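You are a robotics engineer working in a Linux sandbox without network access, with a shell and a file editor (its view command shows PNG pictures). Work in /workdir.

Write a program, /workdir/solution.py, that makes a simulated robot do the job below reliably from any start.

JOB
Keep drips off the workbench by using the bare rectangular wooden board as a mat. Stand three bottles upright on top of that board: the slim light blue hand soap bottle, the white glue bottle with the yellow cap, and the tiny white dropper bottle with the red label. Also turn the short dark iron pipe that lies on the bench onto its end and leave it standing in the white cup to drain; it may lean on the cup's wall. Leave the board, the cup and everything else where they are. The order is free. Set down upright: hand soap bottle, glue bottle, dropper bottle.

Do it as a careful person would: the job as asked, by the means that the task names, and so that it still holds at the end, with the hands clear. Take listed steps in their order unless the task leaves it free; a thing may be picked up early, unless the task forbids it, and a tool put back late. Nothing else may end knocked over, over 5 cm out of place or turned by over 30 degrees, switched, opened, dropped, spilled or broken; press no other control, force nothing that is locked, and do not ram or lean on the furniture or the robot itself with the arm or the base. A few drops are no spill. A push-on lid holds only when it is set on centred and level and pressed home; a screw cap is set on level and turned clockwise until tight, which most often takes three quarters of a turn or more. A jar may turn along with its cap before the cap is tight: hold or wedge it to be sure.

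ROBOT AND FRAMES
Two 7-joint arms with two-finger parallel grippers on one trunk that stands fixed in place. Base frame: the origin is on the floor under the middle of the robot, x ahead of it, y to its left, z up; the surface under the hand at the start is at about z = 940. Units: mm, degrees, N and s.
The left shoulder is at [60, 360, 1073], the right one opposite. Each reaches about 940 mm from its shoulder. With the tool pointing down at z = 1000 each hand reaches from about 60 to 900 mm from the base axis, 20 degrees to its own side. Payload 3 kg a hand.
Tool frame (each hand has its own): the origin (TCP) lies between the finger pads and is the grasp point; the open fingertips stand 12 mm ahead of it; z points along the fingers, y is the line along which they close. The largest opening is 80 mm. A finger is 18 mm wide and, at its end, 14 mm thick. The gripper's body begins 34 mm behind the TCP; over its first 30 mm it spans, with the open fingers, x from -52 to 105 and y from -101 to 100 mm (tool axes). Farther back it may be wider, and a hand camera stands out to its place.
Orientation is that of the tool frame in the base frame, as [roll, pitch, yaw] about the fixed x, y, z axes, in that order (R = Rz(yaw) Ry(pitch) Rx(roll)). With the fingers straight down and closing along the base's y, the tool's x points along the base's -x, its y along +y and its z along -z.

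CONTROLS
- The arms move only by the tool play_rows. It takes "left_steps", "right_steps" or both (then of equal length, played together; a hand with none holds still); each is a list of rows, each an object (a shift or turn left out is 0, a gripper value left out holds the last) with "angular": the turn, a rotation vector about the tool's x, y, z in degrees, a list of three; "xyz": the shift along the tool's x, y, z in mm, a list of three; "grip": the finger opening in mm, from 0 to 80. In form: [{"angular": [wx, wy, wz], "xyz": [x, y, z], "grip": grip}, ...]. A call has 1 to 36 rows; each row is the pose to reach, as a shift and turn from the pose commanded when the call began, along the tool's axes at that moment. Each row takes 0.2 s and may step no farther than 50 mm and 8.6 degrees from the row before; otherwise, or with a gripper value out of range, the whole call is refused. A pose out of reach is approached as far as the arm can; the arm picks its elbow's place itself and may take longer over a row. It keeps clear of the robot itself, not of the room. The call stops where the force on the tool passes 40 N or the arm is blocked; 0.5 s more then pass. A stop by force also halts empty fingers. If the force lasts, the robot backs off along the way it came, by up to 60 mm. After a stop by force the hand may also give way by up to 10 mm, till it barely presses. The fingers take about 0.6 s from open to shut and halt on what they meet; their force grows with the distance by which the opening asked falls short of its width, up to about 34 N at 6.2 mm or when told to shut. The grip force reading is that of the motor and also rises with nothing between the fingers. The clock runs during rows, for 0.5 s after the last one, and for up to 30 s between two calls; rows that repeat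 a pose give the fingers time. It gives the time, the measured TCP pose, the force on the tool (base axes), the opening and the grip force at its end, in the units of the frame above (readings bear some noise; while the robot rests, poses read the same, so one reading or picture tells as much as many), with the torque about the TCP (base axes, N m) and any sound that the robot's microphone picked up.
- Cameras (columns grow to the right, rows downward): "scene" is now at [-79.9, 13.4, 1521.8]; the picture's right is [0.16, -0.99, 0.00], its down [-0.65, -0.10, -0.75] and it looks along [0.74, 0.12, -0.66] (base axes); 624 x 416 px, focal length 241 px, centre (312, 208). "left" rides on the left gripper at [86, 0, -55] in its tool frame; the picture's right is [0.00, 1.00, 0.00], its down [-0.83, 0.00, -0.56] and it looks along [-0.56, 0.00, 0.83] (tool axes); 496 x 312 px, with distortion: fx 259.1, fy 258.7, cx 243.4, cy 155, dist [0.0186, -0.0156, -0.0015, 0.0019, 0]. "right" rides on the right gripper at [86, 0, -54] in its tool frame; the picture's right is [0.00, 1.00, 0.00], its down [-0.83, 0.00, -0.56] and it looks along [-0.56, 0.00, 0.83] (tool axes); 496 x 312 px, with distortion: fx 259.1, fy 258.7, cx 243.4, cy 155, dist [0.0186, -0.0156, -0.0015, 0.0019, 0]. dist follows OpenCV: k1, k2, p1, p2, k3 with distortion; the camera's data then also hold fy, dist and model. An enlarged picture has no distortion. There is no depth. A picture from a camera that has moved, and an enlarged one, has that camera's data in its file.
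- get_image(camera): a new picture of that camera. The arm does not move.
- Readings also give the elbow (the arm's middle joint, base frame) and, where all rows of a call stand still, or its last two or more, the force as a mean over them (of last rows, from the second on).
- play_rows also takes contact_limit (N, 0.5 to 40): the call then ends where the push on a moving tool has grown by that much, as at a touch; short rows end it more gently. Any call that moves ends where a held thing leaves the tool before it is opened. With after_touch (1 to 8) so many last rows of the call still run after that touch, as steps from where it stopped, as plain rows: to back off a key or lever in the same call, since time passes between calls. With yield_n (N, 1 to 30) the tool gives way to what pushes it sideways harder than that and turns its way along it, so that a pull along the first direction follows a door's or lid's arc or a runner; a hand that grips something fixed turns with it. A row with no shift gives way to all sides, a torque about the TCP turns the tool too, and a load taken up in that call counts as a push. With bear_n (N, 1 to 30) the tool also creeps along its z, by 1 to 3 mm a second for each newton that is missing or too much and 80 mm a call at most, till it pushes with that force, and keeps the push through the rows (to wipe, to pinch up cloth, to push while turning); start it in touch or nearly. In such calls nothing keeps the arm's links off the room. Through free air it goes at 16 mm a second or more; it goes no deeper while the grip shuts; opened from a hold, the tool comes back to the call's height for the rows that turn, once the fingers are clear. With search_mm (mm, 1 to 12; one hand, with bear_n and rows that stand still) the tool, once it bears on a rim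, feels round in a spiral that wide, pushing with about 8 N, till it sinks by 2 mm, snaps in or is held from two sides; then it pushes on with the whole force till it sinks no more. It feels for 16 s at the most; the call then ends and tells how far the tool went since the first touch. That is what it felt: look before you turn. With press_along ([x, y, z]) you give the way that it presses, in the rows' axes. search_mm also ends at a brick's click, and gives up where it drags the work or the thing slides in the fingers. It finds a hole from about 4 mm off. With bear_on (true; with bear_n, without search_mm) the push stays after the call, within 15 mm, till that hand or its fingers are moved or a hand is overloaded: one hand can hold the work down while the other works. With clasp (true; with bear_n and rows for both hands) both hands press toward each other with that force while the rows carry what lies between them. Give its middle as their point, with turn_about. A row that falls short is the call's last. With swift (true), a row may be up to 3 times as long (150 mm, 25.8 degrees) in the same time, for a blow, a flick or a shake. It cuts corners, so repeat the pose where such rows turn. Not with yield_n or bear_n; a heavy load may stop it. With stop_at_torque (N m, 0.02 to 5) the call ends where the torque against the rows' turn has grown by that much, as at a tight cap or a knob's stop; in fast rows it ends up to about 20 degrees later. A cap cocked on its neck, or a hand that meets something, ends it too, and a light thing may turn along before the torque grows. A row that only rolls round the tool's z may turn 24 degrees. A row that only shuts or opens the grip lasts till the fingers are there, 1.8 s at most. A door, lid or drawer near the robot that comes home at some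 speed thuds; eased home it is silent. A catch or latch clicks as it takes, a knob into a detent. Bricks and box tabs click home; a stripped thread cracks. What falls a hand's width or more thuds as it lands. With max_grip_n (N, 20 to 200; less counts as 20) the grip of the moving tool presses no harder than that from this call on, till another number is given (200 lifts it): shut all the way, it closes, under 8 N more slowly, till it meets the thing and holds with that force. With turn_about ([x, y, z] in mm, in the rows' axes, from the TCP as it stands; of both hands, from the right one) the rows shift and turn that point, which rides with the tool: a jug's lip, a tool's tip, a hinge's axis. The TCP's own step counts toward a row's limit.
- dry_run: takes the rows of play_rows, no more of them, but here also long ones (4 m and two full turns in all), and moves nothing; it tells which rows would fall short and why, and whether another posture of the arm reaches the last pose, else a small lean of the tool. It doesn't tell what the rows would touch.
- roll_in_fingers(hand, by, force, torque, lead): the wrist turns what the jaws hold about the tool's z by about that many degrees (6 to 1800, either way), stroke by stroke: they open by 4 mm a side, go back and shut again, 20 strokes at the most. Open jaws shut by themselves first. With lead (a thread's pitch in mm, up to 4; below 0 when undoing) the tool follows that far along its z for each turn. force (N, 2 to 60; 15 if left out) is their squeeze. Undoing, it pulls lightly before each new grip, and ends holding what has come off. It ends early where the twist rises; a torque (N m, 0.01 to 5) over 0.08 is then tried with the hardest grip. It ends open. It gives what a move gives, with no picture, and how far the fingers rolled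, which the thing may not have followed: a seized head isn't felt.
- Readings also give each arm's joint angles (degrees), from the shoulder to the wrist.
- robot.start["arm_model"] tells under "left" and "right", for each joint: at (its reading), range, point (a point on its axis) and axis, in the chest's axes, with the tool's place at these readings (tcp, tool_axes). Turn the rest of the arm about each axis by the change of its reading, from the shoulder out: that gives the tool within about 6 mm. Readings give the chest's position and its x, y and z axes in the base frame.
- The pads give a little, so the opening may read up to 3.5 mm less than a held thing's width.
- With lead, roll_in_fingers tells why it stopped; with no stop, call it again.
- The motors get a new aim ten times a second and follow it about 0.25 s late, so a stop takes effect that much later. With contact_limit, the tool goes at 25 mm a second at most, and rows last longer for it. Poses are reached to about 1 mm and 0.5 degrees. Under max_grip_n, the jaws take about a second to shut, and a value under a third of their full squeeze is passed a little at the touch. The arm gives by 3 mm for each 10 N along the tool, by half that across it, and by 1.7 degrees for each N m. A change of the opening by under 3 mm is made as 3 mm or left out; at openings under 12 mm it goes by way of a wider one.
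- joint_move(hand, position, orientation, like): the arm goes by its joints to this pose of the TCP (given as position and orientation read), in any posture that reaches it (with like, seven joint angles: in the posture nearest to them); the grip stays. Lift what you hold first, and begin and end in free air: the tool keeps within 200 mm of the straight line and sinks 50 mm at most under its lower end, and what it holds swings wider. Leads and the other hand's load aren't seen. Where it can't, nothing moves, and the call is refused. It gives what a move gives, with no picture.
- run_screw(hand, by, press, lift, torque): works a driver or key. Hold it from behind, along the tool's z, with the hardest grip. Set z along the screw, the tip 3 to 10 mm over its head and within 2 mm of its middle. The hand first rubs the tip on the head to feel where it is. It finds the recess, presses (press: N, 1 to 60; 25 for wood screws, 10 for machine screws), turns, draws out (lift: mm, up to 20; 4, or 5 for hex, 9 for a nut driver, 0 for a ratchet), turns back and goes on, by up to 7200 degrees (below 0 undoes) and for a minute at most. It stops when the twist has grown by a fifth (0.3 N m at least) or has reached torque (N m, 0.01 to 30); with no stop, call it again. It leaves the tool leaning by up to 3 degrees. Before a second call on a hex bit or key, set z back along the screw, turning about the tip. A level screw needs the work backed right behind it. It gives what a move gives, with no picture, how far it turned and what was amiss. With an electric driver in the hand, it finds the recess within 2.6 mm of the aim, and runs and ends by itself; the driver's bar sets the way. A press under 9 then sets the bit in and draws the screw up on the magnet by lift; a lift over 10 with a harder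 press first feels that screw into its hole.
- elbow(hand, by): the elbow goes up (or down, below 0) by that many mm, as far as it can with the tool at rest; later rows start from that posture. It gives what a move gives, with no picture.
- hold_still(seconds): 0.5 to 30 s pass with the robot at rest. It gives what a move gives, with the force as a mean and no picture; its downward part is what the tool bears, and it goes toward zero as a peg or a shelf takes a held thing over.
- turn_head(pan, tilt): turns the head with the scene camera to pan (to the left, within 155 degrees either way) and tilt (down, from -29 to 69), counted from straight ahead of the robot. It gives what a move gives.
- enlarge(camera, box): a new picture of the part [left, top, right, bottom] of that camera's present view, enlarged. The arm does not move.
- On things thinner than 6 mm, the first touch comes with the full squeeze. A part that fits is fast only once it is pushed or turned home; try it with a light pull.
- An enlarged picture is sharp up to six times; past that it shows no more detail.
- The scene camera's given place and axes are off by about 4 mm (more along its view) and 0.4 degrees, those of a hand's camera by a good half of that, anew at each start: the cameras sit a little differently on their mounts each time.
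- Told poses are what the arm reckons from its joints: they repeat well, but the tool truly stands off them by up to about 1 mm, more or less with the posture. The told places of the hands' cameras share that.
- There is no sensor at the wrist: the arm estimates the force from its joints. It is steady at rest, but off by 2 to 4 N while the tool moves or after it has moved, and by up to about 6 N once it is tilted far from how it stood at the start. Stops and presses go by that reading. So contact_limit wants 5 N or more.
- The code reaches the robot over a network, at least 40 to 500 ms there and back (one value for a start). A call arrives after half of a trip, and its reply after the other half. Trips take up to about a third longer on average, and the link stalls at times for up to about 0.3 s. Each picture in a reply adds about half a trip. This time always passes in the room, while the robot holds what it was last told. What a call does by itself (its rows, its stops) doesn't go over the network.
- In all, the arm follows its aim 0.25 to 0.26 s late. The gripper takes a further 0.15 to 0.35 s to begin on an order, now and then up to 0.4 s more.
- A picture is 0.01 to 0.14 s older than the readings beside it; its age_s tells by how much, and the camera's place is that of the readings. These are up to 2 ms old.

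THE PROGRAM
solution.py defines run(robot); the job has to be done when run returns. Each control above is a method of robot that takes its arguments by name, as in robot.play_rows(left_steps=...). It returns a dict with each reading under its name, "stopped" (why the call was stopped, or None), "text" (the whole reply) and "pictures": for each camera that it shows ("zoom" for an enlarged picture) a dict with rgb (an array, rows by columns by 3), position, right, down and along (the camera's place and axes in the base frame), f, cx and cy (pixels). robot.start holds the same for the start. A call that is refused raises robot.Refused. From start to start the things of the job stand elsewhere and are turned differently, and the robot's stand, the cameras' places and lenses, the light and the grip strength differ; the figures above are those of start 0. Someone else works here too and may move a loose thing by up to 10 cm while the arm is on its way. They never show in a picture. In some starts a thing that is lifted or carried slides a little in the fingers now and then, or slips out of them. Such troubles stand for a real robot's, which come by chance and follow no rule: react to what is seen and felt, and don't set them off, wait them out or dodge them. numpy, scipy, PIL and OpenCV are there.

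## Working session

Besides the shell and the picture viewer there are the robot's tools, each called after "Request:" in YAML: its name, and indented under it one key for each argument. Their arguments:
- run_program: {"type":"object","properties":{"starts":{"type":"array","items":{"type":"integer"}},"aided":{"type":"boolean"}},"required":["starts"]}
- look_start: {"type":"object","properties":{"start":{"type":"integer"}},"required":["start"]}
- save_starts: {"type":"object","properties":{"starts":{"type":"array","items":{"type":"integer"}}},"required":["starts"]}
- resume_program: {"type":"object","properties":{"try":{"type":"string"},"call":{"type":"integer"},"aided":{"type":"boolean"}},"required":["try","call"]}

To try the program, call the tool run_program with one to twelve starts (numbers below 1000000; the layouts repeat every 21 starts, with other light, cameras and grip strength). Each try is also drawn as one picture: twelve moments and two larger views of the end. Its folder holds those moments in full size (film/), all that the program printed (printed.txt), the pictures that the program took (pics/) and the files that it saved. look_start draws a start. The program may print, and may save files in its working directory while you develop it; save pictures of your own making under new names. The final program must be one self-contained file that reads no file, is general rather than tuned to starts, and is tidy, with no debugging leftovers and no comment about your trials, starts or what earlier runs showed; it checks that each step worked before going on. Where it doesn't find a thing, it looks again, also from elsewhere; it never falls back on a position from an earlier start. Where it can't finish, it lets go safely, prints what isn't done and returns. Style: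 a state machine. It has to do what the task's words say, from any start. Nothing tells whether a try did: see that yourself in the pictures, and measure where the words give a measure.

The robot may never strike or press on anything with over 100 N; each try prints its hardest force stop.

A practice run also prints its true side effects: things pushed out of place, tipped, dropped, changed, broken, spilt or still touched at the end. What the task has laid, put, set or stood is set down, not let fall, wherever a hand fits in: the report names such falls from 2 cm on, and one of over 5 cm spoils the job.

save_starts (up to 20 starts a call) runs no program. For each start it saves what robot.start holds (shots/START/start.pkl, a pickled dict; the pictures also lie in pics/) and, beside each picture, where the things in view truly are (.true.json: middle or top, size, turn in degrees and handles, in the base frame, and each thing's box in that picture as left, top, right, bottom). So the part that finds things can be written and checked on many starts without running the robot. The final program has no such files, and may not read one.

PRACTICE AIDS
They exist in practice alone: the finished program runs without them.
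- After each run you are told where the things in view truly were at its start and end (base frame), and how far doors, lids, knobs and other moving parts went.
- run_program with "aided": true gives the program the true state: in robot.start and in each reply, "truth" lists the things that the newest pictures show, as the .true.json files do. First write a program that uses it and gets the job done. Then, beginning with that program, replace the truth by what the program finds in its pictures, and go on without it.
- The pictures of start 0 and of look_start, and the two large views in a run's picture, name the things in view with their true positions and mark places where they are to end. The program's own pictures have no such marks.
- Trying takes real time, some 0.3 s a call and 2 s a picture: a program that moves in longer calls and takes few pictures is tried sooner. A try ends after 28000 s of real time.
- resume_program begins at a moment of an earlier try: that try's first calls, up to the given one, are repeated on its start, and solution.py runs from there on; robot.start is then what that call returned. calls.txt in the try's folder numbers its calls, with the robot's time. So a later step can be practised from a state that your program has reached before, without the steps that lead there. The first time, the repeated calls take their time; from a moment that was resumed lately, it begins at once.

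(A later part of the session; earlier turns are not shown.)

```bash
cd /workdir; cat src/a_core.py src/b_stereo.py
```

```text
"""Stands three bottles on the wooden board and the iron pipe in the cup.

Units are mm, degrees and N, in the robot's base frame. A tool pose is the
vector (x, y, z, yaw, tilt): the jaws always close along a level line, and
tilt turns the fingers about that line, away from the hand camera.
"""
import copy
import functools
import itertools
from dataclasses import dataclass, field

import cv2
import numpy as np
from scipy import ndimage
from scipy.spatial.transform import Rotation

BENCH_Z = 940.0
UP = np.array([0.0, 0.0, 1.0])
HANDS = ("left", "right")
SIDE = {"left": 1, "right": -1}
OTHER = {"left": "right", "right": "left"}


# ------------------------------------------------------------------ geometry

def unit(v):
    return v / np.maximum(np.linalg.norm(v, axis=-1, keepdims=True), 1e-9)


def heading(yaw):
    a = np.radians(yaw)
    return np.stack([np.cos(a), np.sin(a), np.zeros_like(a)], -1)


def azimuth(v):
    return np.degrees(np.arctan2(v[..., 1], v[..., 0]))


def grid(*axes):
    """All combinations of the values, one a row."""
    return np.stack(np.meshgrid(*axes, indexing="ij"), -1).reshape(-1, len(axes)).astype(float)


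def tool_axes(poses):
    ahead = heading(poses[..., 3])
    tilt = np.radians(poses[..., 4:5])
    x = -ahead * np.cos(tilt) - UP * np.sin(tilt)
    z = ahead * np.sin(tilt) - UP * np.cos(tilt)
    return np.stack([x, np.cross(z, x), z], -1)


def to_base(poses, points):
    return poses[..., None, :3] + points @ np.swapaxes(tool_axes(poses), -1, -2)


def shifted(poses, by):
    out = np.array(poses, float)
    out[..., :3] += by
    return out


def backed(poses, distance):
    """The poses drawn back along the fingers."""
    return shifted(poses, -distance * tool_axes(poses)[..., 2])


def sampled(path, step, turn):
    """Poses along the path, at most step mm and turn degrees apart."""
    out = [path[0]]
    for a, b in zip(path, path[1:]):
        d = b - a
        n = int(np.ceil(max(np.linalg.norm(d[:3]) / step, np.linalg.norm(d[3:]) / turn, 1)))
        out += [a + d * k / n for k in range(1, n + 1)]
    return np.array(out)


def box_points(x, y, z, step=12.0):
    """Points on the faces of a box given by its three ranges."""
    ranges = np.sort(np.array([x, y, z], float))
    points = grid(*[np.linspace(lo, hi, int(np.ceil((hi - lo) / step)) + 1) for lo, hi in ranges])
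    return points[((points == ranges[:, 0]) | (points == ranges[:, 1])).any(1)]


# -------------------------------------------------------------------- things

@dataclass(frozen=True)
class Shape:
    """A body of revolution: its radius and its colours from the foot up."""
    name: str
    heights: tuple
    radii: tuple
    bands: tuple
    hollow: bool = False

    @property
    def length(self):
        return self.heights[-1]

    @property
    def radius(self):
        return max(self.radii)

    def radius_at(self, height):
        return np.interp(height, self.heights, self.radii)


SOAP = Shape("hand soap bottle", (0, 130, 169, 170, 190), (17, 17, 6.3, 7.5, 7.5),
             ((0, 24, "blue"), (24, 43, "white"), (43, 169, "blue"), (169, 190, "white")))
GLUE = Shape("glue bottle", (0, 112, 149, 150, 170), (18, 18, 6.5, 8.3, 8.3),
             ((0, 20, "white"), (20, 37, "grey"), (37, 150, "white"), (150, 170, "yellow")))
DROPPER = Shape("dropper bottle", (0, 60, 79, 80, 90), (12, 12, 4.5, 5.3, 5.3),
                ((0, 10, "white"), (10, 19, "red"), (19, 80, "white"), (80, 90, "black")))
PIPE = Shape("iron pipe", (0, 100), (12.6, 12.6), ((0, 50, "black"), (50, 100, "black")))
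CUP = Shape("cup", (0, 95), (37, 45), ((0, 48, "white"), (48, 95, "white")), hollow=True)
BOTTLES = (DROPPER, GLUE, SOAP)
CUP_FLOOR = 4.0


@dataclass
class Thing:
    """A shape at a place: the middle of its foot and the way to its top."""
    shape: Shape
    foot: np.ndarray
    axis: np.ndarray = field(default_factory=UP.copy)

    @property
    def upright(self):
        return self.axis[2] > 0.9

    @property
    def middle(self):
        return self.at(self.shape.length / 2)

    def at(self, height):
        return self.foot + np.multiply.outer(height, self.axis)

    def reversed(self):
        return Thing(self.shape, self.at(self.shape.length), -self.axis)

    def turned(self, degrees):
        """The thing turned about the vertical through its middle."""
        axis = Rotation.from_euler("z", degrees, degrees=True).apply(self.axis)
        return Thing(self.shape, self.middle - axis * self.shape.length / 2, axis)

    def in_tool(self, pose):
        axes = tool_axes(pose)
        return Thing(self.shape, (self.foot - pose[:3]) @ axes, self.axis @ axes)

    def in_base(self, pose):
        axes = tool_axes(pose)
        return Thing(self.shape, pose[:3] + axes @ self.foot, axes @ self.axis)

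    def points(self, below=0.0):
        """Points on the surface, with the foot drawn out by below."""
        a = unit(np.cross(self.axis, [0.6, 0.8, 0.1]))
        ring = heading(np.arange(0, 360, 45.0))[:, :2] @ np.array([a, np.cross(self.axis, a)])
        heights = np.linspace(-below, self.shape.length, int(self.shape.length / 12) + 2)
        radii = self.shape.radius_at(heights)
        return (self.at(heights)[:, None] + radii[:, None, None] * ring).reshape(-1, 3)

    def distance(self, points):
        offset = points - self.foot
        height = offset @ self.axis
        radial = np.sqrt(np.maximum(np.einsum("...i,...i", offset, offset) - height ** 2, 0))
        sideways = radial - self.shape.radius_at(height)
        if self.shape.hollow:
            sideways = np.abs(sideways + 1) - 1
        endways = np.maximum(-height, height - self.shape.length)
        return np.hypot(np.maximum(sideways, 0), np.maximum(endways, 0))


@dataclass
class Board:
    centre: np.ndarray
    yaw: float
    HALF = np.array([100.0, 70.0])
    TOP = BENCH_Z + 38.0

    @property
    def axes(self):
        return heading(np.array([self.yaw, self.yaw + 90.0]))[:, :2]

    @property
    def middle(self):
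        return np.append(self.centre, self.TOP)

    def on_top(self, local):
        xy = self.centre + local @ self.axes
        return np.concatenate([xy, np.full(xy.shape[:-1] + (1,), self.TOP)], -1)

    def inset(self, points):
        """How far the points lie within the outline, seen from above."""
        return (self.HALF - np.abs((points[..., :2] - self.centre) @ self.axes.T)).min(-1)

    def distance(self, points):
        return np.hypot(np.maximum(-self.inset(points), 0), np.maximum(points[..., 2] - self.TOP, 0))


# ------------------------------------------------------------ the robot's body

HAND_BOXES = (
    ((-20, 20), (-102, 102), (-110, -34)),
    ((-52, -30), (-17, 17), (-82, -45)),
    ((74, 107), (-15, 15), (-82, -49)),
    ((28, 74), (-8, 8), (-94, -72)),
    ((-20, 20), (-104, 88), (-145, -110)),
)
HAND_POINTS = np.concatenate([box_points(*box, step=14.0) for box in HAND_BOXES])


# A finger from its tip back: z, half its width, and its inner and outer faces from the pad.
FINGER = ((12, 9, 0, 13), (3, 9, 0, 14), (-6, 9, 0, 14), (-14, 10, 11, 20), (-23, 11, 16, 26), (-34, 11, 12, 26))


def finger_points(opening, side):
    return np.array([(x, side * (opening / 2 + y), z) for z, half, inner, outer in FINGER
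                     for x in (-half, 0, half) for y in (inner, outer)], float)


def hand_points(opening):
    return np.concatenate([HAND_POINTS, finger_points(opening, 1), finger_points(opening, -1)])


def turn_matrices(axis, degrees):
    k = np.cross(np.eye(3), axis)
    a = np.radians(degrees)[:, None, None]
    return np.eye(3) + np.sin(a) * k + (1 - np.cos(a)) * (k @ k)


class ArmModel:
    """Kinematics of one arm: how easy a pose is, and where the links then are."""

    def __init__(self, hand, start):
        model = start["arm_model"][hand]
        chest = np.array(start["chest position"], float)
        self.side = SIDE[hand]
        self.rest = np.array(model["at"], float)
        self.limits = np.array(model["range"], float)
        self.points = np.array(model["point"], float) + chest
        self.axes = unit(np.array(model["axis"], float))
        self.tcp = np.array(model["tcp"], float) + chest
        self.tool = np.array(model["tool_axes"], float).T
        self.shoulder = self.points[0]

    def forward(self, joints):
        rotation = np.tile(np.eye(3), (len(joints), 1, 1))
        shift = np.zeros((len(joints), 3))
        points, axes = [], []
        for point, axis, change in zip(self.points, self.axes, (joints - self.rest).T):
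            points.append(rotation @ point + shift)
            axes.append(rotation @ axis)
            rotation = rotation @ turn_matrices(axis, change)
            shift = points[-1] - rotation @ point
        return rotation @ self.tcp + shift, rotation @ self.tool, np.stack(points, 1), np.stack(axes, 1)

    def solve(self, poses):
        """Joint angles near the resting posture, and what they miss the poses by."""
        goal_axes = tool_axes(poses)
        swing = azimuth(poses[:, :3] - self.shoulder) - azimuth(self.tcp - self.shoulder)
        joints = np.tile(self.rest, (len(poses), 1))
        joints[:, 0] += swing * self.axes[0, 2]
        joints[:, 6] += (poses[:, 3] - swing) * self.axes[6, 2]
        for _ in range(30):
            tcp, axes, joint_points, joint_axes = self.forward(joints)
            turn = Rotation.from_matrix(goal_axes @ np.swapaxes(axes, 1, 2)).as_rotvec()
            error = np.concatenate([(poses[:, :3] - tcp) / 300, turn], 1)
            jacobian = np.concatenate([np.cross(joint_axes, tcp[:, None] - joint_points) / 300, joint_axes], 2)
            normal = np.swapaxes(jacobian, 1, 2) @ jacobian + 0.002 * np.eye(6)
            step = np.degrees((jacobian @ np.linalg.solve(normal, error[..., None]))[..., 0])
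            step /= np.maximum(np.abs(step).max(1, keepdims=True) / 15, 1)
            joints = np.clip(joints + step, self.limits[:, 0], self.limits[:, 1])
        return joints, 300 * np.linalg.norm(error, axis=1)

    def strain(self, joints, miss):
        """A cost that grows toward the joints' limits and the stretched arm."""
        spare = np.minimum(joints - self.limits[:, 0], self.limits[:, 1] - joints)
        cost = (np.maximum(1 - spare / 20, 0) ** 2).sum(1) * 6 + np.maximum(1 - (joints[:, 3] - 25) / 25, 0) ** 2 * 2
        cost += ((joints[:, [2, 4]] / 90) ** 2).sum(1)
        return np.where(miss < 3, cost, np.inf)

    def links(self, joints):
        """Balls (centres, radii) that cover the arm from the shoulder to the flange."""
        tcp, axes, points, _ = self.forward(joints)
        elbow, wrist = points[:, 3], points[:, 4]
        balls = [(tcp - back * axes[..., 2], radius) for back, radius in ((135, 48), (175, 50), (215, 55), (250, 48))]
        balls += [(wrist + share * (elbow - wrist), 72) for share in np.linspace(0, 1, 6)]
        balls += [(elbow + share * (self.shoulder - elbow), 75) for share in (0.33, 0.67)]
        return np.stack([centre for centre, _ in balls], 1), np.array([radius for _, radius in balls], float)


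# ------------------------------------------------------- pictures and heights

CELL = 4.0
LEVELS = 75


class View:
    """An undistorted picture with its camera's place, and where the robot hides the scene."""

    def __init__(self, camera, picture):
        self.camera = camera
        self.rgb = picture["rgb"]
        self.size = self.rgb.shape[1::-1]
        self.lens = np.array([[picture["f"], 0, picture["cx"] - 0.5],
                              [0, picture.get("fy", picture["f"]), picture["cy"] - 0.5], [0, 0, 1]])
        if picture.get("dist") is not None:
            maps = cv2.initUndistortRectifyMap(self.lens, np.array(picture["dist"], float), None, self.lens, self.size, cv2.CV_32FC1)
            self.rgb = cv2.remap(self.rgb, *maps, cv2.INTER_CUBIC, borderMode=cv2.BORDER_REPLICATE)
        self.told = np.array([picture[key] for key in ("position", "right", "down", "along")], float)
        self.mount(np.zeros(6))
        self.open = np.ones(self.rgb.shape[:2], np.uint8)
        self.surface = np.zeros(self.open.shape, np.float32)
        self.colours = {}

    def mount(self, error):
        """Corrects the camera's told place by a shift and a turn in its own axes."""
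        self.place = self.told[0] + error[:3] @ self.told[1:]
        self.matrix = self.lens @ Rotation.from_rotvec(error[3:], degrees=True).as_matrix() @ self.told[1:]

    def sample(self, image, points):
        """What the image holds at a table of points; zero outside it."""
        return cv2.remap(image, self.project(points)[0].astype(np.float32), None, cv2.INTER_LINEAR)

    def project(self, points):
        """Pixels and depths of the points."""
        q = (points - self.place) @ self.matrix.T
        return q[..., :2] / np.maximum(q[..., 2:], 1.0), q[..., 2]

    def level(self, z):
        """The homography from (x, y) at height z into the picture."""
        return self.matrix @ np.array([[1, 0, -self.place[0]], [0, 1, -self.place[1]], [0, 0, z - self.place[2]]])

    def outline(self, points, pad):
        """The mask of the points' hull, grown by pad pixels."""
        mask = np.zeros_like(self.open)
        pixels, depth = self.project(points)
        if (depth > 10).sum() > 2:
            hull = cv2.convexHull(np.rint(pixels[depth > 10]).astype(np.int32))
            cv2.fillConvexPoly(mask, hull, 1)
            cv2.polylines(mask, [hull], True, 1, 2 * pad + 1)
        return mask > 0

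    def hide(self, points, pad=5):
        self.open[self.outline(points, pad)] = 0


def match_features(view):
    """Texture, lightness and hue as bytes; hidden pixels are zero."""
    rgb = cv2.GaussianBlur(view.rgb.astype(np.float32), (0, 0), 0.7) + 10
    light = np.log(rgb.mean(-1))
    detail = light - cv2.GaussianBlur(light, (0, 0), 2.5)
    detail /= np.sqrt(cv2.GaussianBlur(detail ** 2, (0, 0), 3) + 0.015 ** 2)
    red, green, blue = np.moveaxis(cv2.GaussianBlur(np.log(rgb), (0, 0), 0.7), -1, 0)
    light -= np.median(light[view.open > 0])
    features = np.clip(128 + np.dstack([22 * detail, 50 * light, 200 * (red - green), 160 * (green - blue)]), 30, 255)
    return features.astype(np.uint8) * view.open[..., None]


def mounting_error(views, front):
    """The error of one camera's mount that makes its views of the bench's grain agree best."""
    middle = np.mean([view.place[1] for view in views])
    points = grid(front + np.arange(60, 420, 3.0), middle + np.arange(-330, 330, 3.0), [BENCH_Z]).reshape(120, 220, 3)
    textures = [match_features(view)[..., 0].astype(np.float32) for view in views]
    seen = np.array([view.sample(cv2.erode(view.open, np.ones((19, 19)), borderValue=0), points) for view in views])
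    count = np.maximum(seen.sum(0), 1)
    usual = np.array([2.5, 2.5, 2.5, 0.25, 0.25, 0.25])

    def differences(error, images):
        for view in views:
            view.mount(error * usual)
        samples = np.array([view.sample(image, points) for view, image in zip(views, images)])
        return (samples - (samples * seen).sum(0) / count) * seen

    error = np.zeros(6)
    for blur in np.repeat([1.6, 1.0, 0.6], 5):
        images = [cv2.GaussianBlur(texture, (0, 0), blur) for texture in textures]
        residual = differences(error, images)
        spread = cv2.blur((residual ** 2).sum(0) / np.maximum(count - 1, 1), (7, 7))
        flat = (count >= 4) & (spread < np.median(spread[count >= 4]))
        slopes = np.array([(differences(error + step, images) - differences(error - step, images))[:, flat].ravel() / 0.4
                           for step in 0.2 * np.eye(6)])
        prior = 20 * spread[flat].mean()
        error -= np.linalg.solve(slopes @ slopes.T + prior * np.eye(6), slopes @ residual[:, flat].ravel() + prior * error)
    return error * usual


def smoothed_costs(costs, light, step=10, jump=90):
    """Semi-global matching along rows and columns; jumps are cheap at edges."""
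    total = np.zeros(costs.shape, np.int16)
    for order in ((0, 1, 2), (1, 0, 2)):
        lines, shades = np.ascontiguousarray(costs.transpose(order)), light.transpose(order[:2])
        summed = np.zeros(lines.shape, np.int16)
        for way in (1, -1):
            previous, shade = np.zeros(lines.shape[1:], np.int16), shades[::way][0]
            for i in range(len(lines))[::way]:
                penalty = (2 * step + jump / (1 + np.abs(shades[i] - shade) / 2.5)).astype(np.int16)
                best, beside = np.minimum(previous, penalty[:, None]), previous + step
                np.minimum(best[:, 1:], beside[:, :-1], out=best[:, 1:])
                np.minimum(best[:, :-1], beside[:, 1:], out=best[:, :-1])
                best += lines[i]
                summed[i] += best
                previous, shade = best - best.min(1, keepdims=True), shades[i]
        total += summed.transpose(order)
    return total


def sweep(view, neighbours, features):
    """The height of the surface seen at each pixel, or zero where no match is found."""
    low, high = 1 / (view.place[2] - BENCH_Z + 20), 1 / (view.place[2] - BENCH_Z - 280)
    heights = view.place[2] - 1 / (low + (high - low) * np.linspace(0, 1, 96) ** 1.5)
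    own = features[view]
    cap, channels = np.full_like(own, 25), np.ones((1, 4), np.float32)
    costs = []
    for z in heights:
        best = second = np.full_like(view.open, 45)
        for other in neighbours:
            warp = other.level(z) @ np.linalg.inv(view.level(z))
            seen = cv2.warpPerspective(features[other], warp, view.size, flags=cv2.INTER_LINEAR | cv2.WARP_INVERSE_MAP)
            cost = cv2.transform(cv2.min(cv2.absdiff(seen, own), cap), channels)
            cost[seen[..., 0] < 25] = 45
            cost = cv2.blur(cost, (3, 3))
            best, second = cv2.min(best, cost), cv2.min(second, cv2.max(best, cost))
        costs.append(cv2.addWeighted(best, 0.5, second, 0.5, 0) * view.open)
    costs = np.ascontiguousarray(np.moveaxis(np.array(costs), 0, -1))
    total = smoothed_costs(costs, own[..., 1].astype(np.float32))
    index = total.argmin(-1).clip(1, len(heights) - 2)[..., None]
    below, at, above = (np.take_along_axis(total, index + k, -1)[..., 0].astype(np.float32) for k in (-1, 0, 1))
    exact = index[..., 0] + np.clip((below - above) / (2 * np.maximum(below + above - 2 * at, 1)), -1, 1)
    matched = cv2.blur(np.take_along_axis(costs, index, -1)[..., 0], (5, 5)) <= 32
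    return (np.interp(exact, np.arange(len(heights)), heights) * matched * view.open).astype(np.float32)


def measure_surfaces(views):
    """Gives each view of one camera its surface heights, levelled on the bench."""
    features = {view: match_features(view) for view in views}
    for view in views:
        nearest = sorted(views, key=lambda other: np.linalg.norm(other.place - view.place))
        view.surface = sweep(view, nearest[1:5], features)
    error = np.median(np.concatenate([v.surface[np.abs(v.surface - BENCH_Z) < 10] for v in views])) - BENCH_Z
    for view in views:
        view.surface[view.surface > 0] -= error


@dataclass
class HeightMap:
    origin: np.ndarray
    heights: np.ndarray

    def cells(self, points):
        index = np.rint((points[..., :2] - self.origin) / CELL).astype(int)
        index = np.clip(index, 0, np.array(self.heights.shape) - 1)
        return index[..., 0], index[..., 1]

    def places(self):
        return self.origin + CELL * np.moveaxis(np.indices(self.heights.shape), 0, -1)

    def sample(self, view, image, z):
        """What the image shows of each cell at height z."""
        to_xy = np.array([[0, CELL, self.origin[0]], [CELL, 0, self.origin[1]], [0, 0, 1]])
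        return cv2.warpPerspective(image, view.level(z) @ to_xy, self.heights.shape[::-1],
                                   flags=cv2.INTER_NEAREST | cv2.WARP_INVERSE_MAP)

    def fuse(self, views, leave_out=()):
        """Sets each column to the height that best parts the votes for solid and for empty."""
        votes = np.zeros((LEVELS + 1,) + self.heights.shape, np.float32)
        for view in views:
            surface = view.surface.copy()
            for thing in leave_out:
                surface[view.outline(thing.points(), 7)] = 0
            for level in range(LEVELS):
                z = BENCH_Z + CELL * (level + 0.5)
                seen = self.sample(view, surface, z)
                votes[level + 1] += np.select([seen == 0, seen < z - 2, seen < z + 14], [0, -1, 1], 0.08)
        self.heights = (BENCH_Z + CELL * np.cumsum(votes, 0).argmax(0)).astype(np.float32)

    def front_edge(self, views):
        """The x from which on several views saw the bare bench."""
        bare = sum(np.abs(self.sample(view, view.surface, BENCH_Z) - BENCH_Z) < 6 for view in views) >= 3
        share = ndimage.minimum_filter1d(bare[:, np.abs(self.places()[0, :, 1]) < 300].mean(1), 5, origin=-2)
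        return self.origin[0] + CELL * np.argmax(share > 0.5)


def rough_front(view):
    """Where the band of bare wood begins, seen by the head camera."""
    xs, ys = np.arange(0, 1100, 5.0), np.arange(-300, 300, 5.0)
    pixels, _ = view.project(grid(xs, ys, [BENCH_Z]).reshape(len(xs), len(ys), 3))
    rgb = cv2.remap(cv2.GaussianBlur(view.rgb, (0, 0), 1), pixels.astype(np.float32), None, cv2.INTER_LINEAR) + 4.0
    warm, yellow = np.log(rgb[..., 0] / rgb[..., 1]), np.log(rgb[..., 1] / rgb[..., 2])
    wood = (warm > 0) & (warm < 0.42) & (yellow > 0.12) & (yellow < 0.75) & (rgb.max(-1) > 50)
    summed = np.r_[0, np.cumsum(wood.mean(1))]
    i = np.arange(20, len(xs) - 30)
    return xs[i[np.argmax((summed[i + 30] - summed[i]) / 30 - (summed[i] - summed[i - 20]) / 20)]]
```

```bash
cd /workdir; cat src/c_find.py
```

```text
# ------------------------------------------------------------- finding things

# Tones are the logarithms of lightness, of red over green and of green over blue.
WOOD_TONE = np.array([0.0, 0.11, 0.26], np.float32)
TONE_BLUR = np.array([0.3, 0.05, 0.08], np.float32)
COLOURS = {
    "white": ((-0.75, -0.06, -0.10), (9, 0.12, 0.14)),
    "grey": ((-9, -0.06, -0.10), (-0.3, 0.12, 0.17)),
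    "black": ((-9, -0.08, -0.14), (-0.4, 0.14, 0.16)),
    "blue": ((-0.9, -0.32, -0.40), (9, -0.04, -0.06)),
    "red": ((-1.3, 0.19, -0.15), (9, 9, 0.22)),
    "yellow": ((-0.9, 0.02, 0.60), (9, 0.35, 9)),
}


def tones(view):
    rgb = cv2.GaussianBlur(view.rgb.astype(np.float32), (0, 0), 0.6) + 10
    return np.log(np.dstack([rgb.mean(-1), rgb[..., 0] / rgb[..., 1], rgb[..., 1] / rgb[..., 2]]))


def colour_cast(views):
    """How one camera tints the bench's wood."""
    return np.median(np.concatenate([tones(v)[np.abs(v.surface - BENCH_Z) < 5] for v in views]), 0) - WOOD_TONE


def sort_colours(view, cast):
    """Gives the view a map for each colour, with the light measured on the wood in it."""
    tone = tones(view) - cast
    wood = (np.abs(tone - WOOD_TONE)[..., 1:] < TONE_BLUR[1:]).all(-1) & (view.open > 0)
    if wood.mean() > 0.02:
        tone[..., 0] -= np.percentile(tone[wood, 0], 60)
    for name, (low, high) in COLOURS.items():
        within = (np.minimum(tone - np.float32(low), np.float32(high) - tone) / TONE_BLUR).min(-1)
        view.colours[name] = np.dstack([np.clip(within + 0.5, 0, 1), view.open, view.surface])


@functools.cache
def probes(shape, gap):
    """For each band, points that must show its colour and points just outside that must not.

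    Their coordinates are: along the axis, toward the camera, sideways, and toward the rim in the outline.
    """
    bands = []
    for low, high, colour in shape.bands:
        inner, outer = [], []
        for height in np.linspace(low, high, max(5, int((high - low) / 14)))[1:-1]:
            radius = shape.radius_at(height)
            edge = max(radius - gap, radius / 3)
            front = np.sqrt(radius ** 2 - edge ** 2)
            inner += [(height, radius, 0, 0), (height, front, edge, 0), (height, front, -edge, 0)]
            outer += [(height, front, radius + gap, 0), (height, front, -radius - gap, 0)]
        for end, way in ((0, -1), (shape.length, 1)):
            for cos, sin, _ in heading(np.array([-55.0, -20, 20, 55])) if end in (low, high) else ():
                for points, out in ((inner, -0.7 * gap), (outer, 0.7 * gap)):
                    radius = shape.radius_at(end) + out
                    points.append((end + way * out, 0, radius * sin, -way * radius * cos))
        bands.append((colour, np.array(inner + outer, np.float32), len(inner)))
    return bands


def likeness(shape, feet, axes, views, gap):
    """How well the views show the shape at each of the places, from 0 to 1."""
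    bands = probes(shape, gap)
    sums = np.zeros((len(bands), 4, len(feet)))
    for view in views:
        sight = unit(view.place - feet - axes * shape.length / 2)
        side = np.cross(axes, sight)
        weight = np.linalg.norm(side, axis=1)
        front = np.cross(unit(side), axes)
        basis = np.stack([axes, front, unit(side), front * np.sign((axes * sight).sum(1, keepdims=True))], 1)
        for total, (colour, local, count) in zip(sums, bands):
            points = feet[:, None] + local @ basis
            pixels = view.project(points)[0].astype(np.float32)
            shown, seen, surface = np.moveaxis(cv2.remap(view.colours[colour], pixels, None, cv2.INTER_LINEAR), -1, 0)
            seen = (seen > 0.99) & (surface < points[..., 2] + 25)
            total += weight * [part[:, span].mean(1) for span in (np.s_[:count], np.s_[count:]) for part in (shown * seen, seen)]
    prior = 0.03 * len(views)
    inside, outside = sums[:, 0] / (sums[:, 1] + prior), (sums[:, 2] + prior / 2) / (sums[:, 3] + prior)
    shares = np.sqrt([high - low for low, high, _ in shape.bands])
    return shares @ (inside * (1 - 0.8 * outside)) / shares.sum()


def placed(shape, middles, yaws, lying):
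    """Feet and axes of the shape with these middles."""
    axes = heading(yaws) if lying else np.tile(UP, (len(middles), 1))
    return middles - axes * shape.length / 2, axes


def refined(thing, views, reach):
    """The likeness and the thing at its best fit within reach of where it is thought to be."""
    shape, lying = thing.shape, not thing.upright
    best = np.r_[thing.middle, azimuth(thing.axis)]
    steps = np.linspace(-1, 1, 5)
    for gap, span in ((3.0, reach), (2.0, reach / 3), (2.0, reach / 8)):
        trials = best + span * grid(steps, steps, [0], steps if lying else [0])
        scores = likeness(shape, *placed(shape, trials[:, :3], trials[:, 3], lying), views, gap)
        best = trials[scores.argmax()]
    feet, axes = placed(shape, best[None, :3], best[None, 3], lying)
    return scores.max(), Thing(shape, feet[0], axes[0])


def sightings(shape, lying, views, relief, board):
    """The few places where the bench looks most like the shape, each with its likeness."""
    xy = relief.places()
    ground = np.where(board.inset(xy) > 0, Board.TOP, BENCH_Z)
    extent = 2 * shape.radius if lying else shape.length
    rise = (ndimage.maximum_filter(relief.heights, int(1.5 * shape.radius / CELL)) - ground) / extent
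    possible = (rise > 0.3) & (relief.heights < ground + extent + 30) & (np.indices(ground.shape).sum(0) % 2 == 0)
    middles = np.dstack([xy, ground + extent / 2])
    colour = max(shape.bands, key=lambda band: band[1] - band[0])[2]
    votes = np.zeros((3,) + ground.shape)
    for view, z in itertools.product(views, (BENCH_Z, Board.TOP)):
        votes += np.moveaxis(relief.sample(view, view.colours[colour], z + extent / 2), -1, 0) * (ground == z)
    middles = middles[possible & (votes[0] > 0.3 * votes[1]) & (votes[1] > 1)]
    yaws = np.arange(0, 180 if shape is PIPE else 360, 15.0) if lying else np.zeros(1)
    if not len(middles):
        return []
    scores = np.array([likeness(shape, *placed(shape, middles, np.full(len(middles), yaw), lying), views[::2], 5.0) for yaw in yaws])
    found = []
    for _ in range(3):
        turn, index = np.unravel_index(scores.argmax(), scores.shape)
        feet, axes = placed(shape, middles[[index]], yaws[[turn]], lying)
        found.append(refined(Thing(shape, feet[0], axes[0]), views, 6))
        scores[:, np.linalg.norm(middles - middles[index], axis=1) < 40] = -1
    return found


def find_board(relief):
    """The rectangle at the board's height with lower ground round it, or None."""
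    top = np.clip(1.5 - np.abs(relief.heights - Board.TOP) / 6, 0, 1)
    low = np.clip((Board.TOP - 4 - relief.heights) / 12, 0, 1)
    around = CELL * (np.moveaxis(np.indices((71, 71)), 0, -1) - 35)
    best, found = 0.35, None
    for yaw in np.arange(0, 180, 1.5):
        inset = Board(np.zeros(2), yaw).inset(around)
        inside, outside = inset > 0, (inset <= 0) & (inset > -16)
        fit = cv2.filter2D(top, -1, inside / inside.sum()) ** 2 * cv2.filter2D(low, -1, outside / outside.sum())
        if fit.max() > best:
            best, found = fit.max(), Board(relief.places().reshape(-1, 2)[fit.argmax()], yaw)
    return found


def clutter_map(relief, views, front, board, things):
    """The heights of all that is no part of the job."""
    clutter = HeightMap(relief.origin, relief.heights)
    clutter.fuse(views, leave_out=things)
    xy, heights = clutter.places(), clutter.heights
    heights[xy[..., 0] < front + 10] = BENCH_Z
    heights[(board.inset(xy) > -12) & (heights < Board.TOP + 14)] = BENCH_Z
    for thing in things:
        for height in np.linspace(0, thing.shape.length, 12):
            heights[np.linalg.norm(xy - thing.at(height)[:2], axis=-1) < thing.shape.radius + 4] = BENCH_Z
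    heights = ndimage.grey_opening(heights, (2, 2))
    # The backs of tall things are hidden: take them to be nearly as high as their fronts.
    tall = np.where(heights > BENCH_Z + 130, ndimage.grey_opening(heights, (3, 9)), BENCH_Z)
    fall = 0.3 * xy[..., 0]
    clutter.heights = np.maximum(heights, np.maximum.accumulate(tall + fall) - fall)
    return clutter


def find_things(views, relief, board):
    return {}


def read_bench(views, near):
    """The world as a survey shows it, or None without the board."""
    relief = HeightMap(np.array([near, -700.0]), np.zeros((170, 350), np.float32))
    relief.fuse(views)
    front, board = relief.front_edge(views), find_board(relief)
    if board is None:
        return None
    things = find_things(views, relief, board)
    return World(clutter_map(relief, views, front, board, things.values()), front, board, things)
```

```bash
cd /workdir; cat src/d_plan.py
```

```text
# ------------------------------------------------------------------ planning

FAR = 100.0
MIN_CLEARANCE = 4.0
APPROACH = 70.0
TRAVEL_Z = 1310.0
SLIDE_ALLOWANCE = 12.0
DETOUR = {"end": 2.0, "open": 12.0}


class World:
    """What is known of the bench: the job's things, and all else as a height map."""

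    def __init__(self, clutter, front, board, things):
        self.clutter, self.front, self.board, self.things = clutter, front, board, things
        self.distances = self.distance_field(clutter.heights)

    def keeping(self, shapes):
        """The same world with only these of the job's things in it."""
        world = copy.copy(self)
        world.things = {shape: thing for shape, thing in self.things.items() if shape in shapes}
        return world

    def merged(self, without):
        """The same world with the job's things, but for these, raised into the height map: quicker to search."""
        xy, heights = self.clutter.places(), self.clutter.heights
        for thing in (thing for shape, thing in self.things.items() if shape not in without):
            for height in np.linspace(0, thing.shape.length, 20):
                centre, radius = thing.at(height), thing.shape.radius_at(height)
                top = centre[2] + radius * np.hypot(*thing.axis[:2]) + 2
                heights = np.where(np.linalg.norm(xy - centre[:2], axis=-1) < radius + 2, np.maximum(heights, top), heights)
        return World(HeightMap(self.clutter.origin, heights), self.front, self.board, {})

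    @staticmethod
    def distance_field(heights):
        reach = int(FAR / CELL)
        squares = np.full((LEVELS + reach,) + heights.shape, FAR ** 2, np.float32)
        for level in range(LEVELS):
            empty = (heights < BENCH_Z + CELL * max(level, 3)).astype(np.uint8)
            flat = np.minimum(cv2.distanceTransform(empty, cv2.DIST_L2, 5), reach) * np.float32(CELL)
            rise = (CELL * np.arange(reach, dtype=np.float32))[:, None, None]
            np.minimum(squares[level:level + reach], flat ** 2 + rise ** 2, out=squares[level:level + reach])
        return np.sqrt(squares)

    def clearance(self, points, without=()):
        """Distance from each point to the nearest thing that it must not touch."""
        level = np.clip(np.rint((points[..., 2] - BENCH_Z) / CELL).astype(int), 0, len(self.distances) - 1)
        gap = self.distances[(level,) + self.clutter.cells(points)]
        # High above the back of the bench nothing has been surveyed.
        gap = np.minimum(gap, np.maximum(self.front + 510 - points[..., 0], BENCH_Z + 230 - points[..., 2]))
        if "bench" not in without:
            gap = np.minimum(gap, 5 * (points[..., 2] - BENCH_Z))
        if "board" not in without:
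            gap = np.minimum(gap, 2 * self.board.distance(points))
        for shape, thing in self.things.items():
            if shape not in without:
                gap = np.minimum(gap, thing.distance(points))
        return gap


def risk(clearance):
    """The cost of passing this close to something."""
    return np.where(clearance < MIN_CLEARANCE, np.inf, 20 * np.exp(-np.maximum(clearance, 0) / 9))


@dataclass
class Grasp:
    hand: str
    pose: np.ndarray
    held: Thing
    opening: float
    cost: float

    @property
    def slant(self):
        """The tool's tilt at which the held thing stands upright."""
        return np.degrees(np.arctan2(-self.held.axis[0], -self.held.axis[2]))

    def poses_for(self, spots, yaws, lying=False):
        """Tool poses that stand the held thing on the spots, or lay it there as it lay."""
        poses = np.column_stack([spots, yaws, np.full(len(spots), self.pose[4] if lying else self.slant)])
        if lying:
            return shifted(poses, self.held.shape.radius * UP - tool_axes(poses) @ self.held.middle)
        return shifted(poses, -tool_axes(poses) @ self.held.foot)


@dataclass
class SetDown:
    pose: np.ndarray
    rise: float
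    opening: float
    cost: float


@dataclass
class Move:
    """A grasp and a set-down: on the "board", in the "cup", on its "end" on the bench, or lying in the "open"."""
    grasp: Grasp
    goal: str
    down: SetDown
    cost: float


class Planner:
    """Chooses grasps, set-down poses and paths that keep clear of the world."""

    def __init__(self, world, arms, reserved=()):
        self.world, self.arms, self.reserved = world, arms, reserved
        self.free_spots = functools.cache(self.free_spots)

    @staticmethod
    def yaws(hand, step=15.0):
        return SIDE[hand] * np.arange(-255.0, 106.0, step)

    def link_gap(self, hand, joints, without):
        centres, radii = self.arms[hand].links(joints)
        over_bench = np.where(centres[..., 0] > self.world.front - radii, centres[..., 2] - BENCH_Z, FAR)
        return (np.minimum(self.world.clearance(centres, without + ("bench", "board")), over_bench) - radii).min(1)

    def arm_cost(self, hand, poses, without):
        arm = self.arms[hand]
        cost = np.full(len(poses), np.inf)
        flange = poses[:, :3] - 207 * tool_axes(poses)[..., 2]
        near = np.linalg.norm(flange - arm.shoulder, axis=1) < 810
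        if near.any():
            joints, miss = arm.solve(poses[near])
            cost[near] = arm.strain(joints, miss) + risk(self.link_gap(hand, joints, without))
        return cost

    def visit_cost(self, hand, poses, opening, rise, without):
        """The cost of coming to each pose along the fingers, and of rising from it."""
        points = hand_points(opening)
        stations = [poses, shifted(poses, rise * UP), backed(poses, APPROACH),
                    shifted(poses, rise / 2 * UP), backed(poses, APPROACH / 2)]
        arm, gap = self.arm_cost(hand, poses, without), np.full(len(poses), FAR)
        for station in stations:
            alive = np.isfinite(arm) & (gap >= MIN_CLEARANCE)
            gap[alive] = np.minimum(gap[alive], self.world.clearance(to_base(station[alive], points), without).min(1))
        for station in stations[1:3]:
            alive = np.isfinite(arm) & (gap >= MIN_CLEARANCE)
            arm[alive] = np.maximum(arm[alive], self.arm_cost(hand, station[alive], without))
        return arm + risk(gap) + np.abs(poses[:, 3]) / 250

    def upright_grasps(self, hand, thing, fine):
        """Poses that take an upright thing near its top, and how poor a hold each is."""
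        if thing.shape is PIPE:
            depths, tilts = (11,), np.arange(-20, 21, 10)
        else:
            depths, tilts = ((23, 16, 10), np.arange(-80, 81, 5)) if fine else ((23,), np.arange(-60, 61, 10))
        depth, short, yaw, tilt = grid(depths, (0, 4) if fine else (0,), self.yaws(hand, 7.5 if fine else 15), tilts).T
        poses = np.column_stack([thing.at(thing.shape.length - depth), yaw, tilt])
        poses = shifted(poses, -(short * np.sign(tilt))[:, None] * heading(yaw))
        return poses, (tilt / 35) ** 2 + (max(depths) - depth) / 5 + short

    def lying_grasps(self, hand, thing, keep_lying):
        """Poses that take a lying thing across, and how poor a hold each is."""
        shape = thing.shape
        if keep_lying:
            heights = shape.length * np.array([0.3, 0.5, 0.7])
        else:
            heights = (70, 85) if shape is PIPE else shape.heights[1] - np.array([12, 24])
        turns = azimuth(thing.axis) + 180.0 * np.arange(-2, 3)
        height, yaw, tilt = grid(heights, turns[np.abs(SIDE[hand] * turns + 75) <= 195], np.arange(-45, 46, 5)).T
        poses = np.column_stack([thing.at(height), yaw, tilt])
        fingertip = 12 * np.cos(np.radians(tilt)) + 9 * np.abs(np.sin(np.radians(tilt)))
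        poses[:, 2] += np.maximum(1, fingertip + 2.5 - shape.radius)
        cost = np.abs(height - shape.length / 2) / 40
        if keep_lying:
            return poses, cost + (tilt / 45) ** 2
        slant = np.abs(tilt + np.where(heading(yaw) @ thing.axis > 0, 90, -90))
        cost += (slant / 50) ** 4 / (1 if shape is PIPE else 4)
        return poses[slant < 91], cost[slant < 91]

    def grasps(self, hand, thing, fine, keep_lying):
        """All clear grasps of the thing, the best first."""
        shape, found = thing.shape, []
        if thing.upright:
            variants = [(thing, 0)]
        elif keep_lying:
            variants = [(thing.turned(skew), abs(skew)) for skew in ((-24, -12, 0, 12, 24) if fine else (0,))]
        else:
            variants = [(thing, 0)] + [(thing.reversed(), 0)] * (shape is PIPE)
        for variant, skew in variants:
            poses, cost = self.upright_grasps(hand, thing, fine) if thing.upright else self.lying_grasps(hand, variant, keep_lying)
            width = 2 * (min(shape.radius, 13) if thing.upright else shape.radius)
            opening = width + (14 if fine else 24) + skew / 2
            cost = cost + skew / 6 + self.visit_cost(hand, poses, opening, 90, (shape,))
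            poses, cost = poses[np.isfinite(cost)], cost[np.isfinite(cost)]
            cost += risk(1.5 * variant.distance(to_base(poses, HAND_POINTS)).min(1)) / 4
            found += [Grasp(hand, pose, variant.in_tool(pose), opening, c) for pose, c in zip(poses, cost) if np.isfinite(c)]
        return sorted(found, key=lambda grasp: grasp.cost)

    def rated(self, grasp, spots, cost, rise, lying=False, opening=None):
        """The clear ways to set the held thing down at the spots, the best first."""
        shape, yaws = grasp.held.shape, self.yaws(grasp.hand)
        opening = opening or grasp.opening
        poses = grasp.poses_for(np.repeat(spots, len(yaws), 0), np.tile(yaws, len(spots)), lying)
        cost = np.repeat(cost, len(yaws)) + self.visit_cost(grasp.hand, poses, opening, rise, (shape,))
        cost += risk(self.world.clearance(to_base(poses, grasp.held.points()), (shape, "bench", "board")).min(1))
        cost += np.abs(poses[:, 3] - grasp.pose[3]) / 200
        return [SetDown(poses[i], rise, opening, cost[i]) for i in np.argsort(cost) if np.isfinite(cost[i])]

    def on_board(self, grasp):
        shape = grasp.held.shape
        spots = self.world.board.on_top(grid((-60, 0, 60), (-31, 31)))
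        # Corners leave the most room, and a short bottle is easier to reach in front of tall ones.
        cost = np.array([0, 0, 1, 1, 0, 0]) + (1 if shape is DROPPER else -1) * (spots[:, 0] - spots[:, 0].mean()) / 80
        cost += 1 - SIDE[grasp.hand] * (spots[:, 1] - spots[:, 1].mean()) / 100
        for thing in self.world.things.values():
            if thing.shape is not shape:
                cost += risk(thing.distance(spots + 10 * UP) - 20)
        for centres, radii in self.reserved:
            gap = np.array([(Thing(shape, spot).distance(centres) - radii).min() for spot in spots])
            cost += risk(np.maximum(gap, MIN_CLEARANCE))
        return self.rated(grasp, spots, cost, 40)

    def in_cup(self, grasp):
        floor = self.world.things[CUP].at(CUP_FLOOR)
        return self.rated(grasp, floor[None], np.zeros(1), CUP.length + 35, opening=2 * PIPE.radius + 7)

    def free_spots(self, taker, shape):
        """Open places on the bench, and the cost for the taker of reaching down to each."""
        xy = grid(self.world.front + np.arange(70, 330, 40), np.arange(-480, 481, 40))
        spots = np.column_stack([xy, np.full(len(xy), BENCH_Z)])
        room = np.minimum(self.world.clearance(spots + 10 * UP, (shape, "bench", "board")), -self.world.board.inset(spots))
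        spots, room = spots[room > 45], room[room > 45]
        options = grid(np.arange(len(spots)), SIDE[taker] * np.array([30, -15, -60]), (0, 10))
        poses = np.column_stack([spots[options[:, 0].astype(int)] + 89 * UP, options[:, 1:]])
        cost = self.visit_cost(taker, poses, 50, 90, (shape,)) + poses[:, 4] / 10
        return spots, cost.reshape(len(spots), 6).min(1) + risk(room / 3)

    def on_bench(self, grasp, taker, lying):
        """Set-downs at an open place where the taker can get the thing."""
        spots, cost = self.free_spots(taker, grasp.held.shape)
        cost = cost + np.linalg.norm(spots - grasp.pose[:3], axis=1) / 200
        if lying:
            cost += risk(self.world.clearance(spots + 50 * UP, (grasp.held.shape, "bench", "board")) / 6)
        best = [i for i in np.argsort(cost)[:14] if np.isfinite(cost[i])]
        return self.rated(grasp, spots[best], cost[best], 40, lying) if best else []

    def set_downs(self, grasp, goal):
        if goal == "board":
            return self.on_board(grasp)
        if goal == "cup":
            return self.in_cup(grasp)
        if goal == "open":
            return self.on_bench(grasp, grasp.hand, True)
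        return self.on_bench(grasp, self.hands_for(self.world.things[CUP])[0], False)

    @staticmethod
    def hands_for(thing):
        return sorted(HANDS, key=lambda hand: -SIDE[hand] * thing.middle[1])

    def moves_to(self, hand, thing, goal):
        found = []
        for fine in (False, True):
            downs = {}
            for grasp in self.grasps(hand, thing, fine, goal == "open"):
                kind = (round(grasp.slant), round(float(grasp.held.foot @ grasp.held.axis) / 10))
                if kind not in downs and len(downs) < 16 and all(grasp.cost < move.cost + 2 for move in found):
                    downs[kind] = self.set_downs(grasp, goal)[:1]
                found += [Move(grasp, goal, down, grasp.cost + down.cost + DETOUR.get(goal, 0)) for down in downs.get(kind, [])]
            if any(move.grasp.cost < 10 for move in found):
                break
        return found

    def moves(self, shape):
        """The ways to bring the thing a step nearer to where it belongs, the best first."""
        thing, found = self.world.things[shape], []
        hands = self.hands_for(thing)
        if shape is not PIPE:
            options = [(hand, "board") for hand in hands] + [(hand, "open") for hand in hands if not thing.upright]
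        elif thing.upright:
            options = [(hand, goal) for goal in ("cup", "end") for hand in self.hands_for(self.world.things[CUP])]
        else:
            options = [(hand, goal) for hand in hands for goal in ("end", "open")]
        for hand, goal in options:
            found += self.moves_to(hand, thing, goal)
            if any(move.cost < 18 for move in found):
                break
        return sorted(found, key=lambda move: move.cost)

    def room_taken(self, grasp):
        """Balls (centres, radii) that the arm and hand fill at the grasp."""
        arm = self.arms[grasp.hand]
        centres, radii = arm.links(arm.solve(grasp.pose[None])[0])
        hand = to_base(np.array([grasp.pose, backed(grasp.pose, APPROACH)]), HAND_POINTS).reshape(-1, 3)
        return np.concatenate([centres[0], hand]), np.r_[radii, np.zeros(len(hand))]

    def passing_cost(self, hand, poses, opening, load, ends):
        """The cost of passing through each pose; where a path ends, it may be tight.

        A load is kept low and over the bench, in case it slips; an empty hand is kept above the loose things.
        """
        points, without = hand_points(opening)[::2], ()
        cost = np.maximum(BENCH_Z + 250 - poses[:, 2], 0) / 100
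        if load is not None:
            points, without = np.concatenate([points, load.points(SLIDE_ALLOWANCE)]), (load.shape,)
            middles = to_base(poses, load.middle[None])[:, 0]
            cost = (middles[:, 2] - BENCH_Z) / 30 + np.maximum(self.world.front + 70 - middles[:, 0], 0) / 20
        world = self.world.merged(without)
        gap = np.concatenate([world.clearance(to_base(part, points)).min(1) for part in np.array_split(poses, 20)])
        cost += risk(np.where(ends, np.maximum(gap, MIN_CLEARANCE), gap))
        clear = np.isfinite(cost)
        cost[clear] += self.arm_cost(hand, poses[clear], without) / 2
        return cost

    def route(self, hand, start, goal, opening, load=None):
        """The poses from above start to above goal on the cheapest way through a lattice of detours, or None."""
        line = sampled([start, (start + goal) / 2, goal], 20, 8)
        aside = heading(azimuth(goal - start) + 90)
        sideways, levels = np.arange(-200, 201, 20.0), np.arange(min(start[2], goal[2]), TRAVEL_Z + 30, 20)
        middle = len(sideways) // 2
        station, offset, level = grid(np.arange(len(line)), sideways, levels).T
        poses = shifted(line[station.astype(int)], offset[:, None] * aside)
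        poses[:, 2] = level
        steps_to_end = np.minimum(station, len(line) - 1 - station)
        for end, pose in ((0, start), (len(line) - 1, goal)):
            poses[station == end, 2] = np.maximum(level[station == end], pose[2])
        usable = np.abs(offset) <= 20 * steps_to_end
        costs = np.full(len(poses), np.inf)
        costs[usable] = self.passing_cost(hand, poses[usable], opening, load, steps_to_end[usable] == 0)
        costs, poses = costs.reshape(len(line), len(sideways), -1), poses.reshape(len(line), len(sideways), -1, 5)
        for end, pose in ((0, start), (-1, goal)):
            costs[end, middle] += np.where(levels > pose[2] - 20, np.abs(levels - pose[2]) / 100, np.inf)
        steps = grid((-1, 0, 1), (-1, 0, 1)).astype(int)
        total, choices = costs[0], []
        for cost in costs[1:]:
            padded = np.pad(total, 1, constant_values=np.inf)
            options = np.array([np.roll(padded, -step, (0, 1))[1:-1, 1:-1] + 0.5 * np.linalg.norm(step) for step in steps])
            total = options.min(0) + cost
            choices.append(options.argmin(0))
        if np.isinf(total[middle]).all():
            return None
        nodes = [np.array([middle, total[middle].argmin()])]
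        for choice in choices[::-1]:
            nodes.insert(0, nodes[0] + steps[choice[tuple(nodes[0])]])
        return [layer[tuple(node)] for layer, node in zip(poses, nodes)]


def next_moves(world, arms, shapes):
    """The moves of all the shapes, led by those of the one that the others hinder least."""
    ideal = {shape: Planner(world.keeping((shape, CUP)), arms).moves(shape)[:1] for shape in shapes}
    rooms = {shape: Planner(world, arms).room_taken(best[0].grasp) for shape, best in ideal.items() if best}
    ranked = []
    for shape in rooms:
        moves = Planner(world, arms, [room for other, room in rooms.items() if other is not shape]).moves(shape)
        if moves:
            hindrance = moves[0].cost - ideal[shape][0].cost
            if hindrance < 4:
                yield moves
            else:
                ranked.append((hindrance, moves))
    yield from (moves for _, moves in sorted(ranked, key=lambda entry: entry[0]))
```

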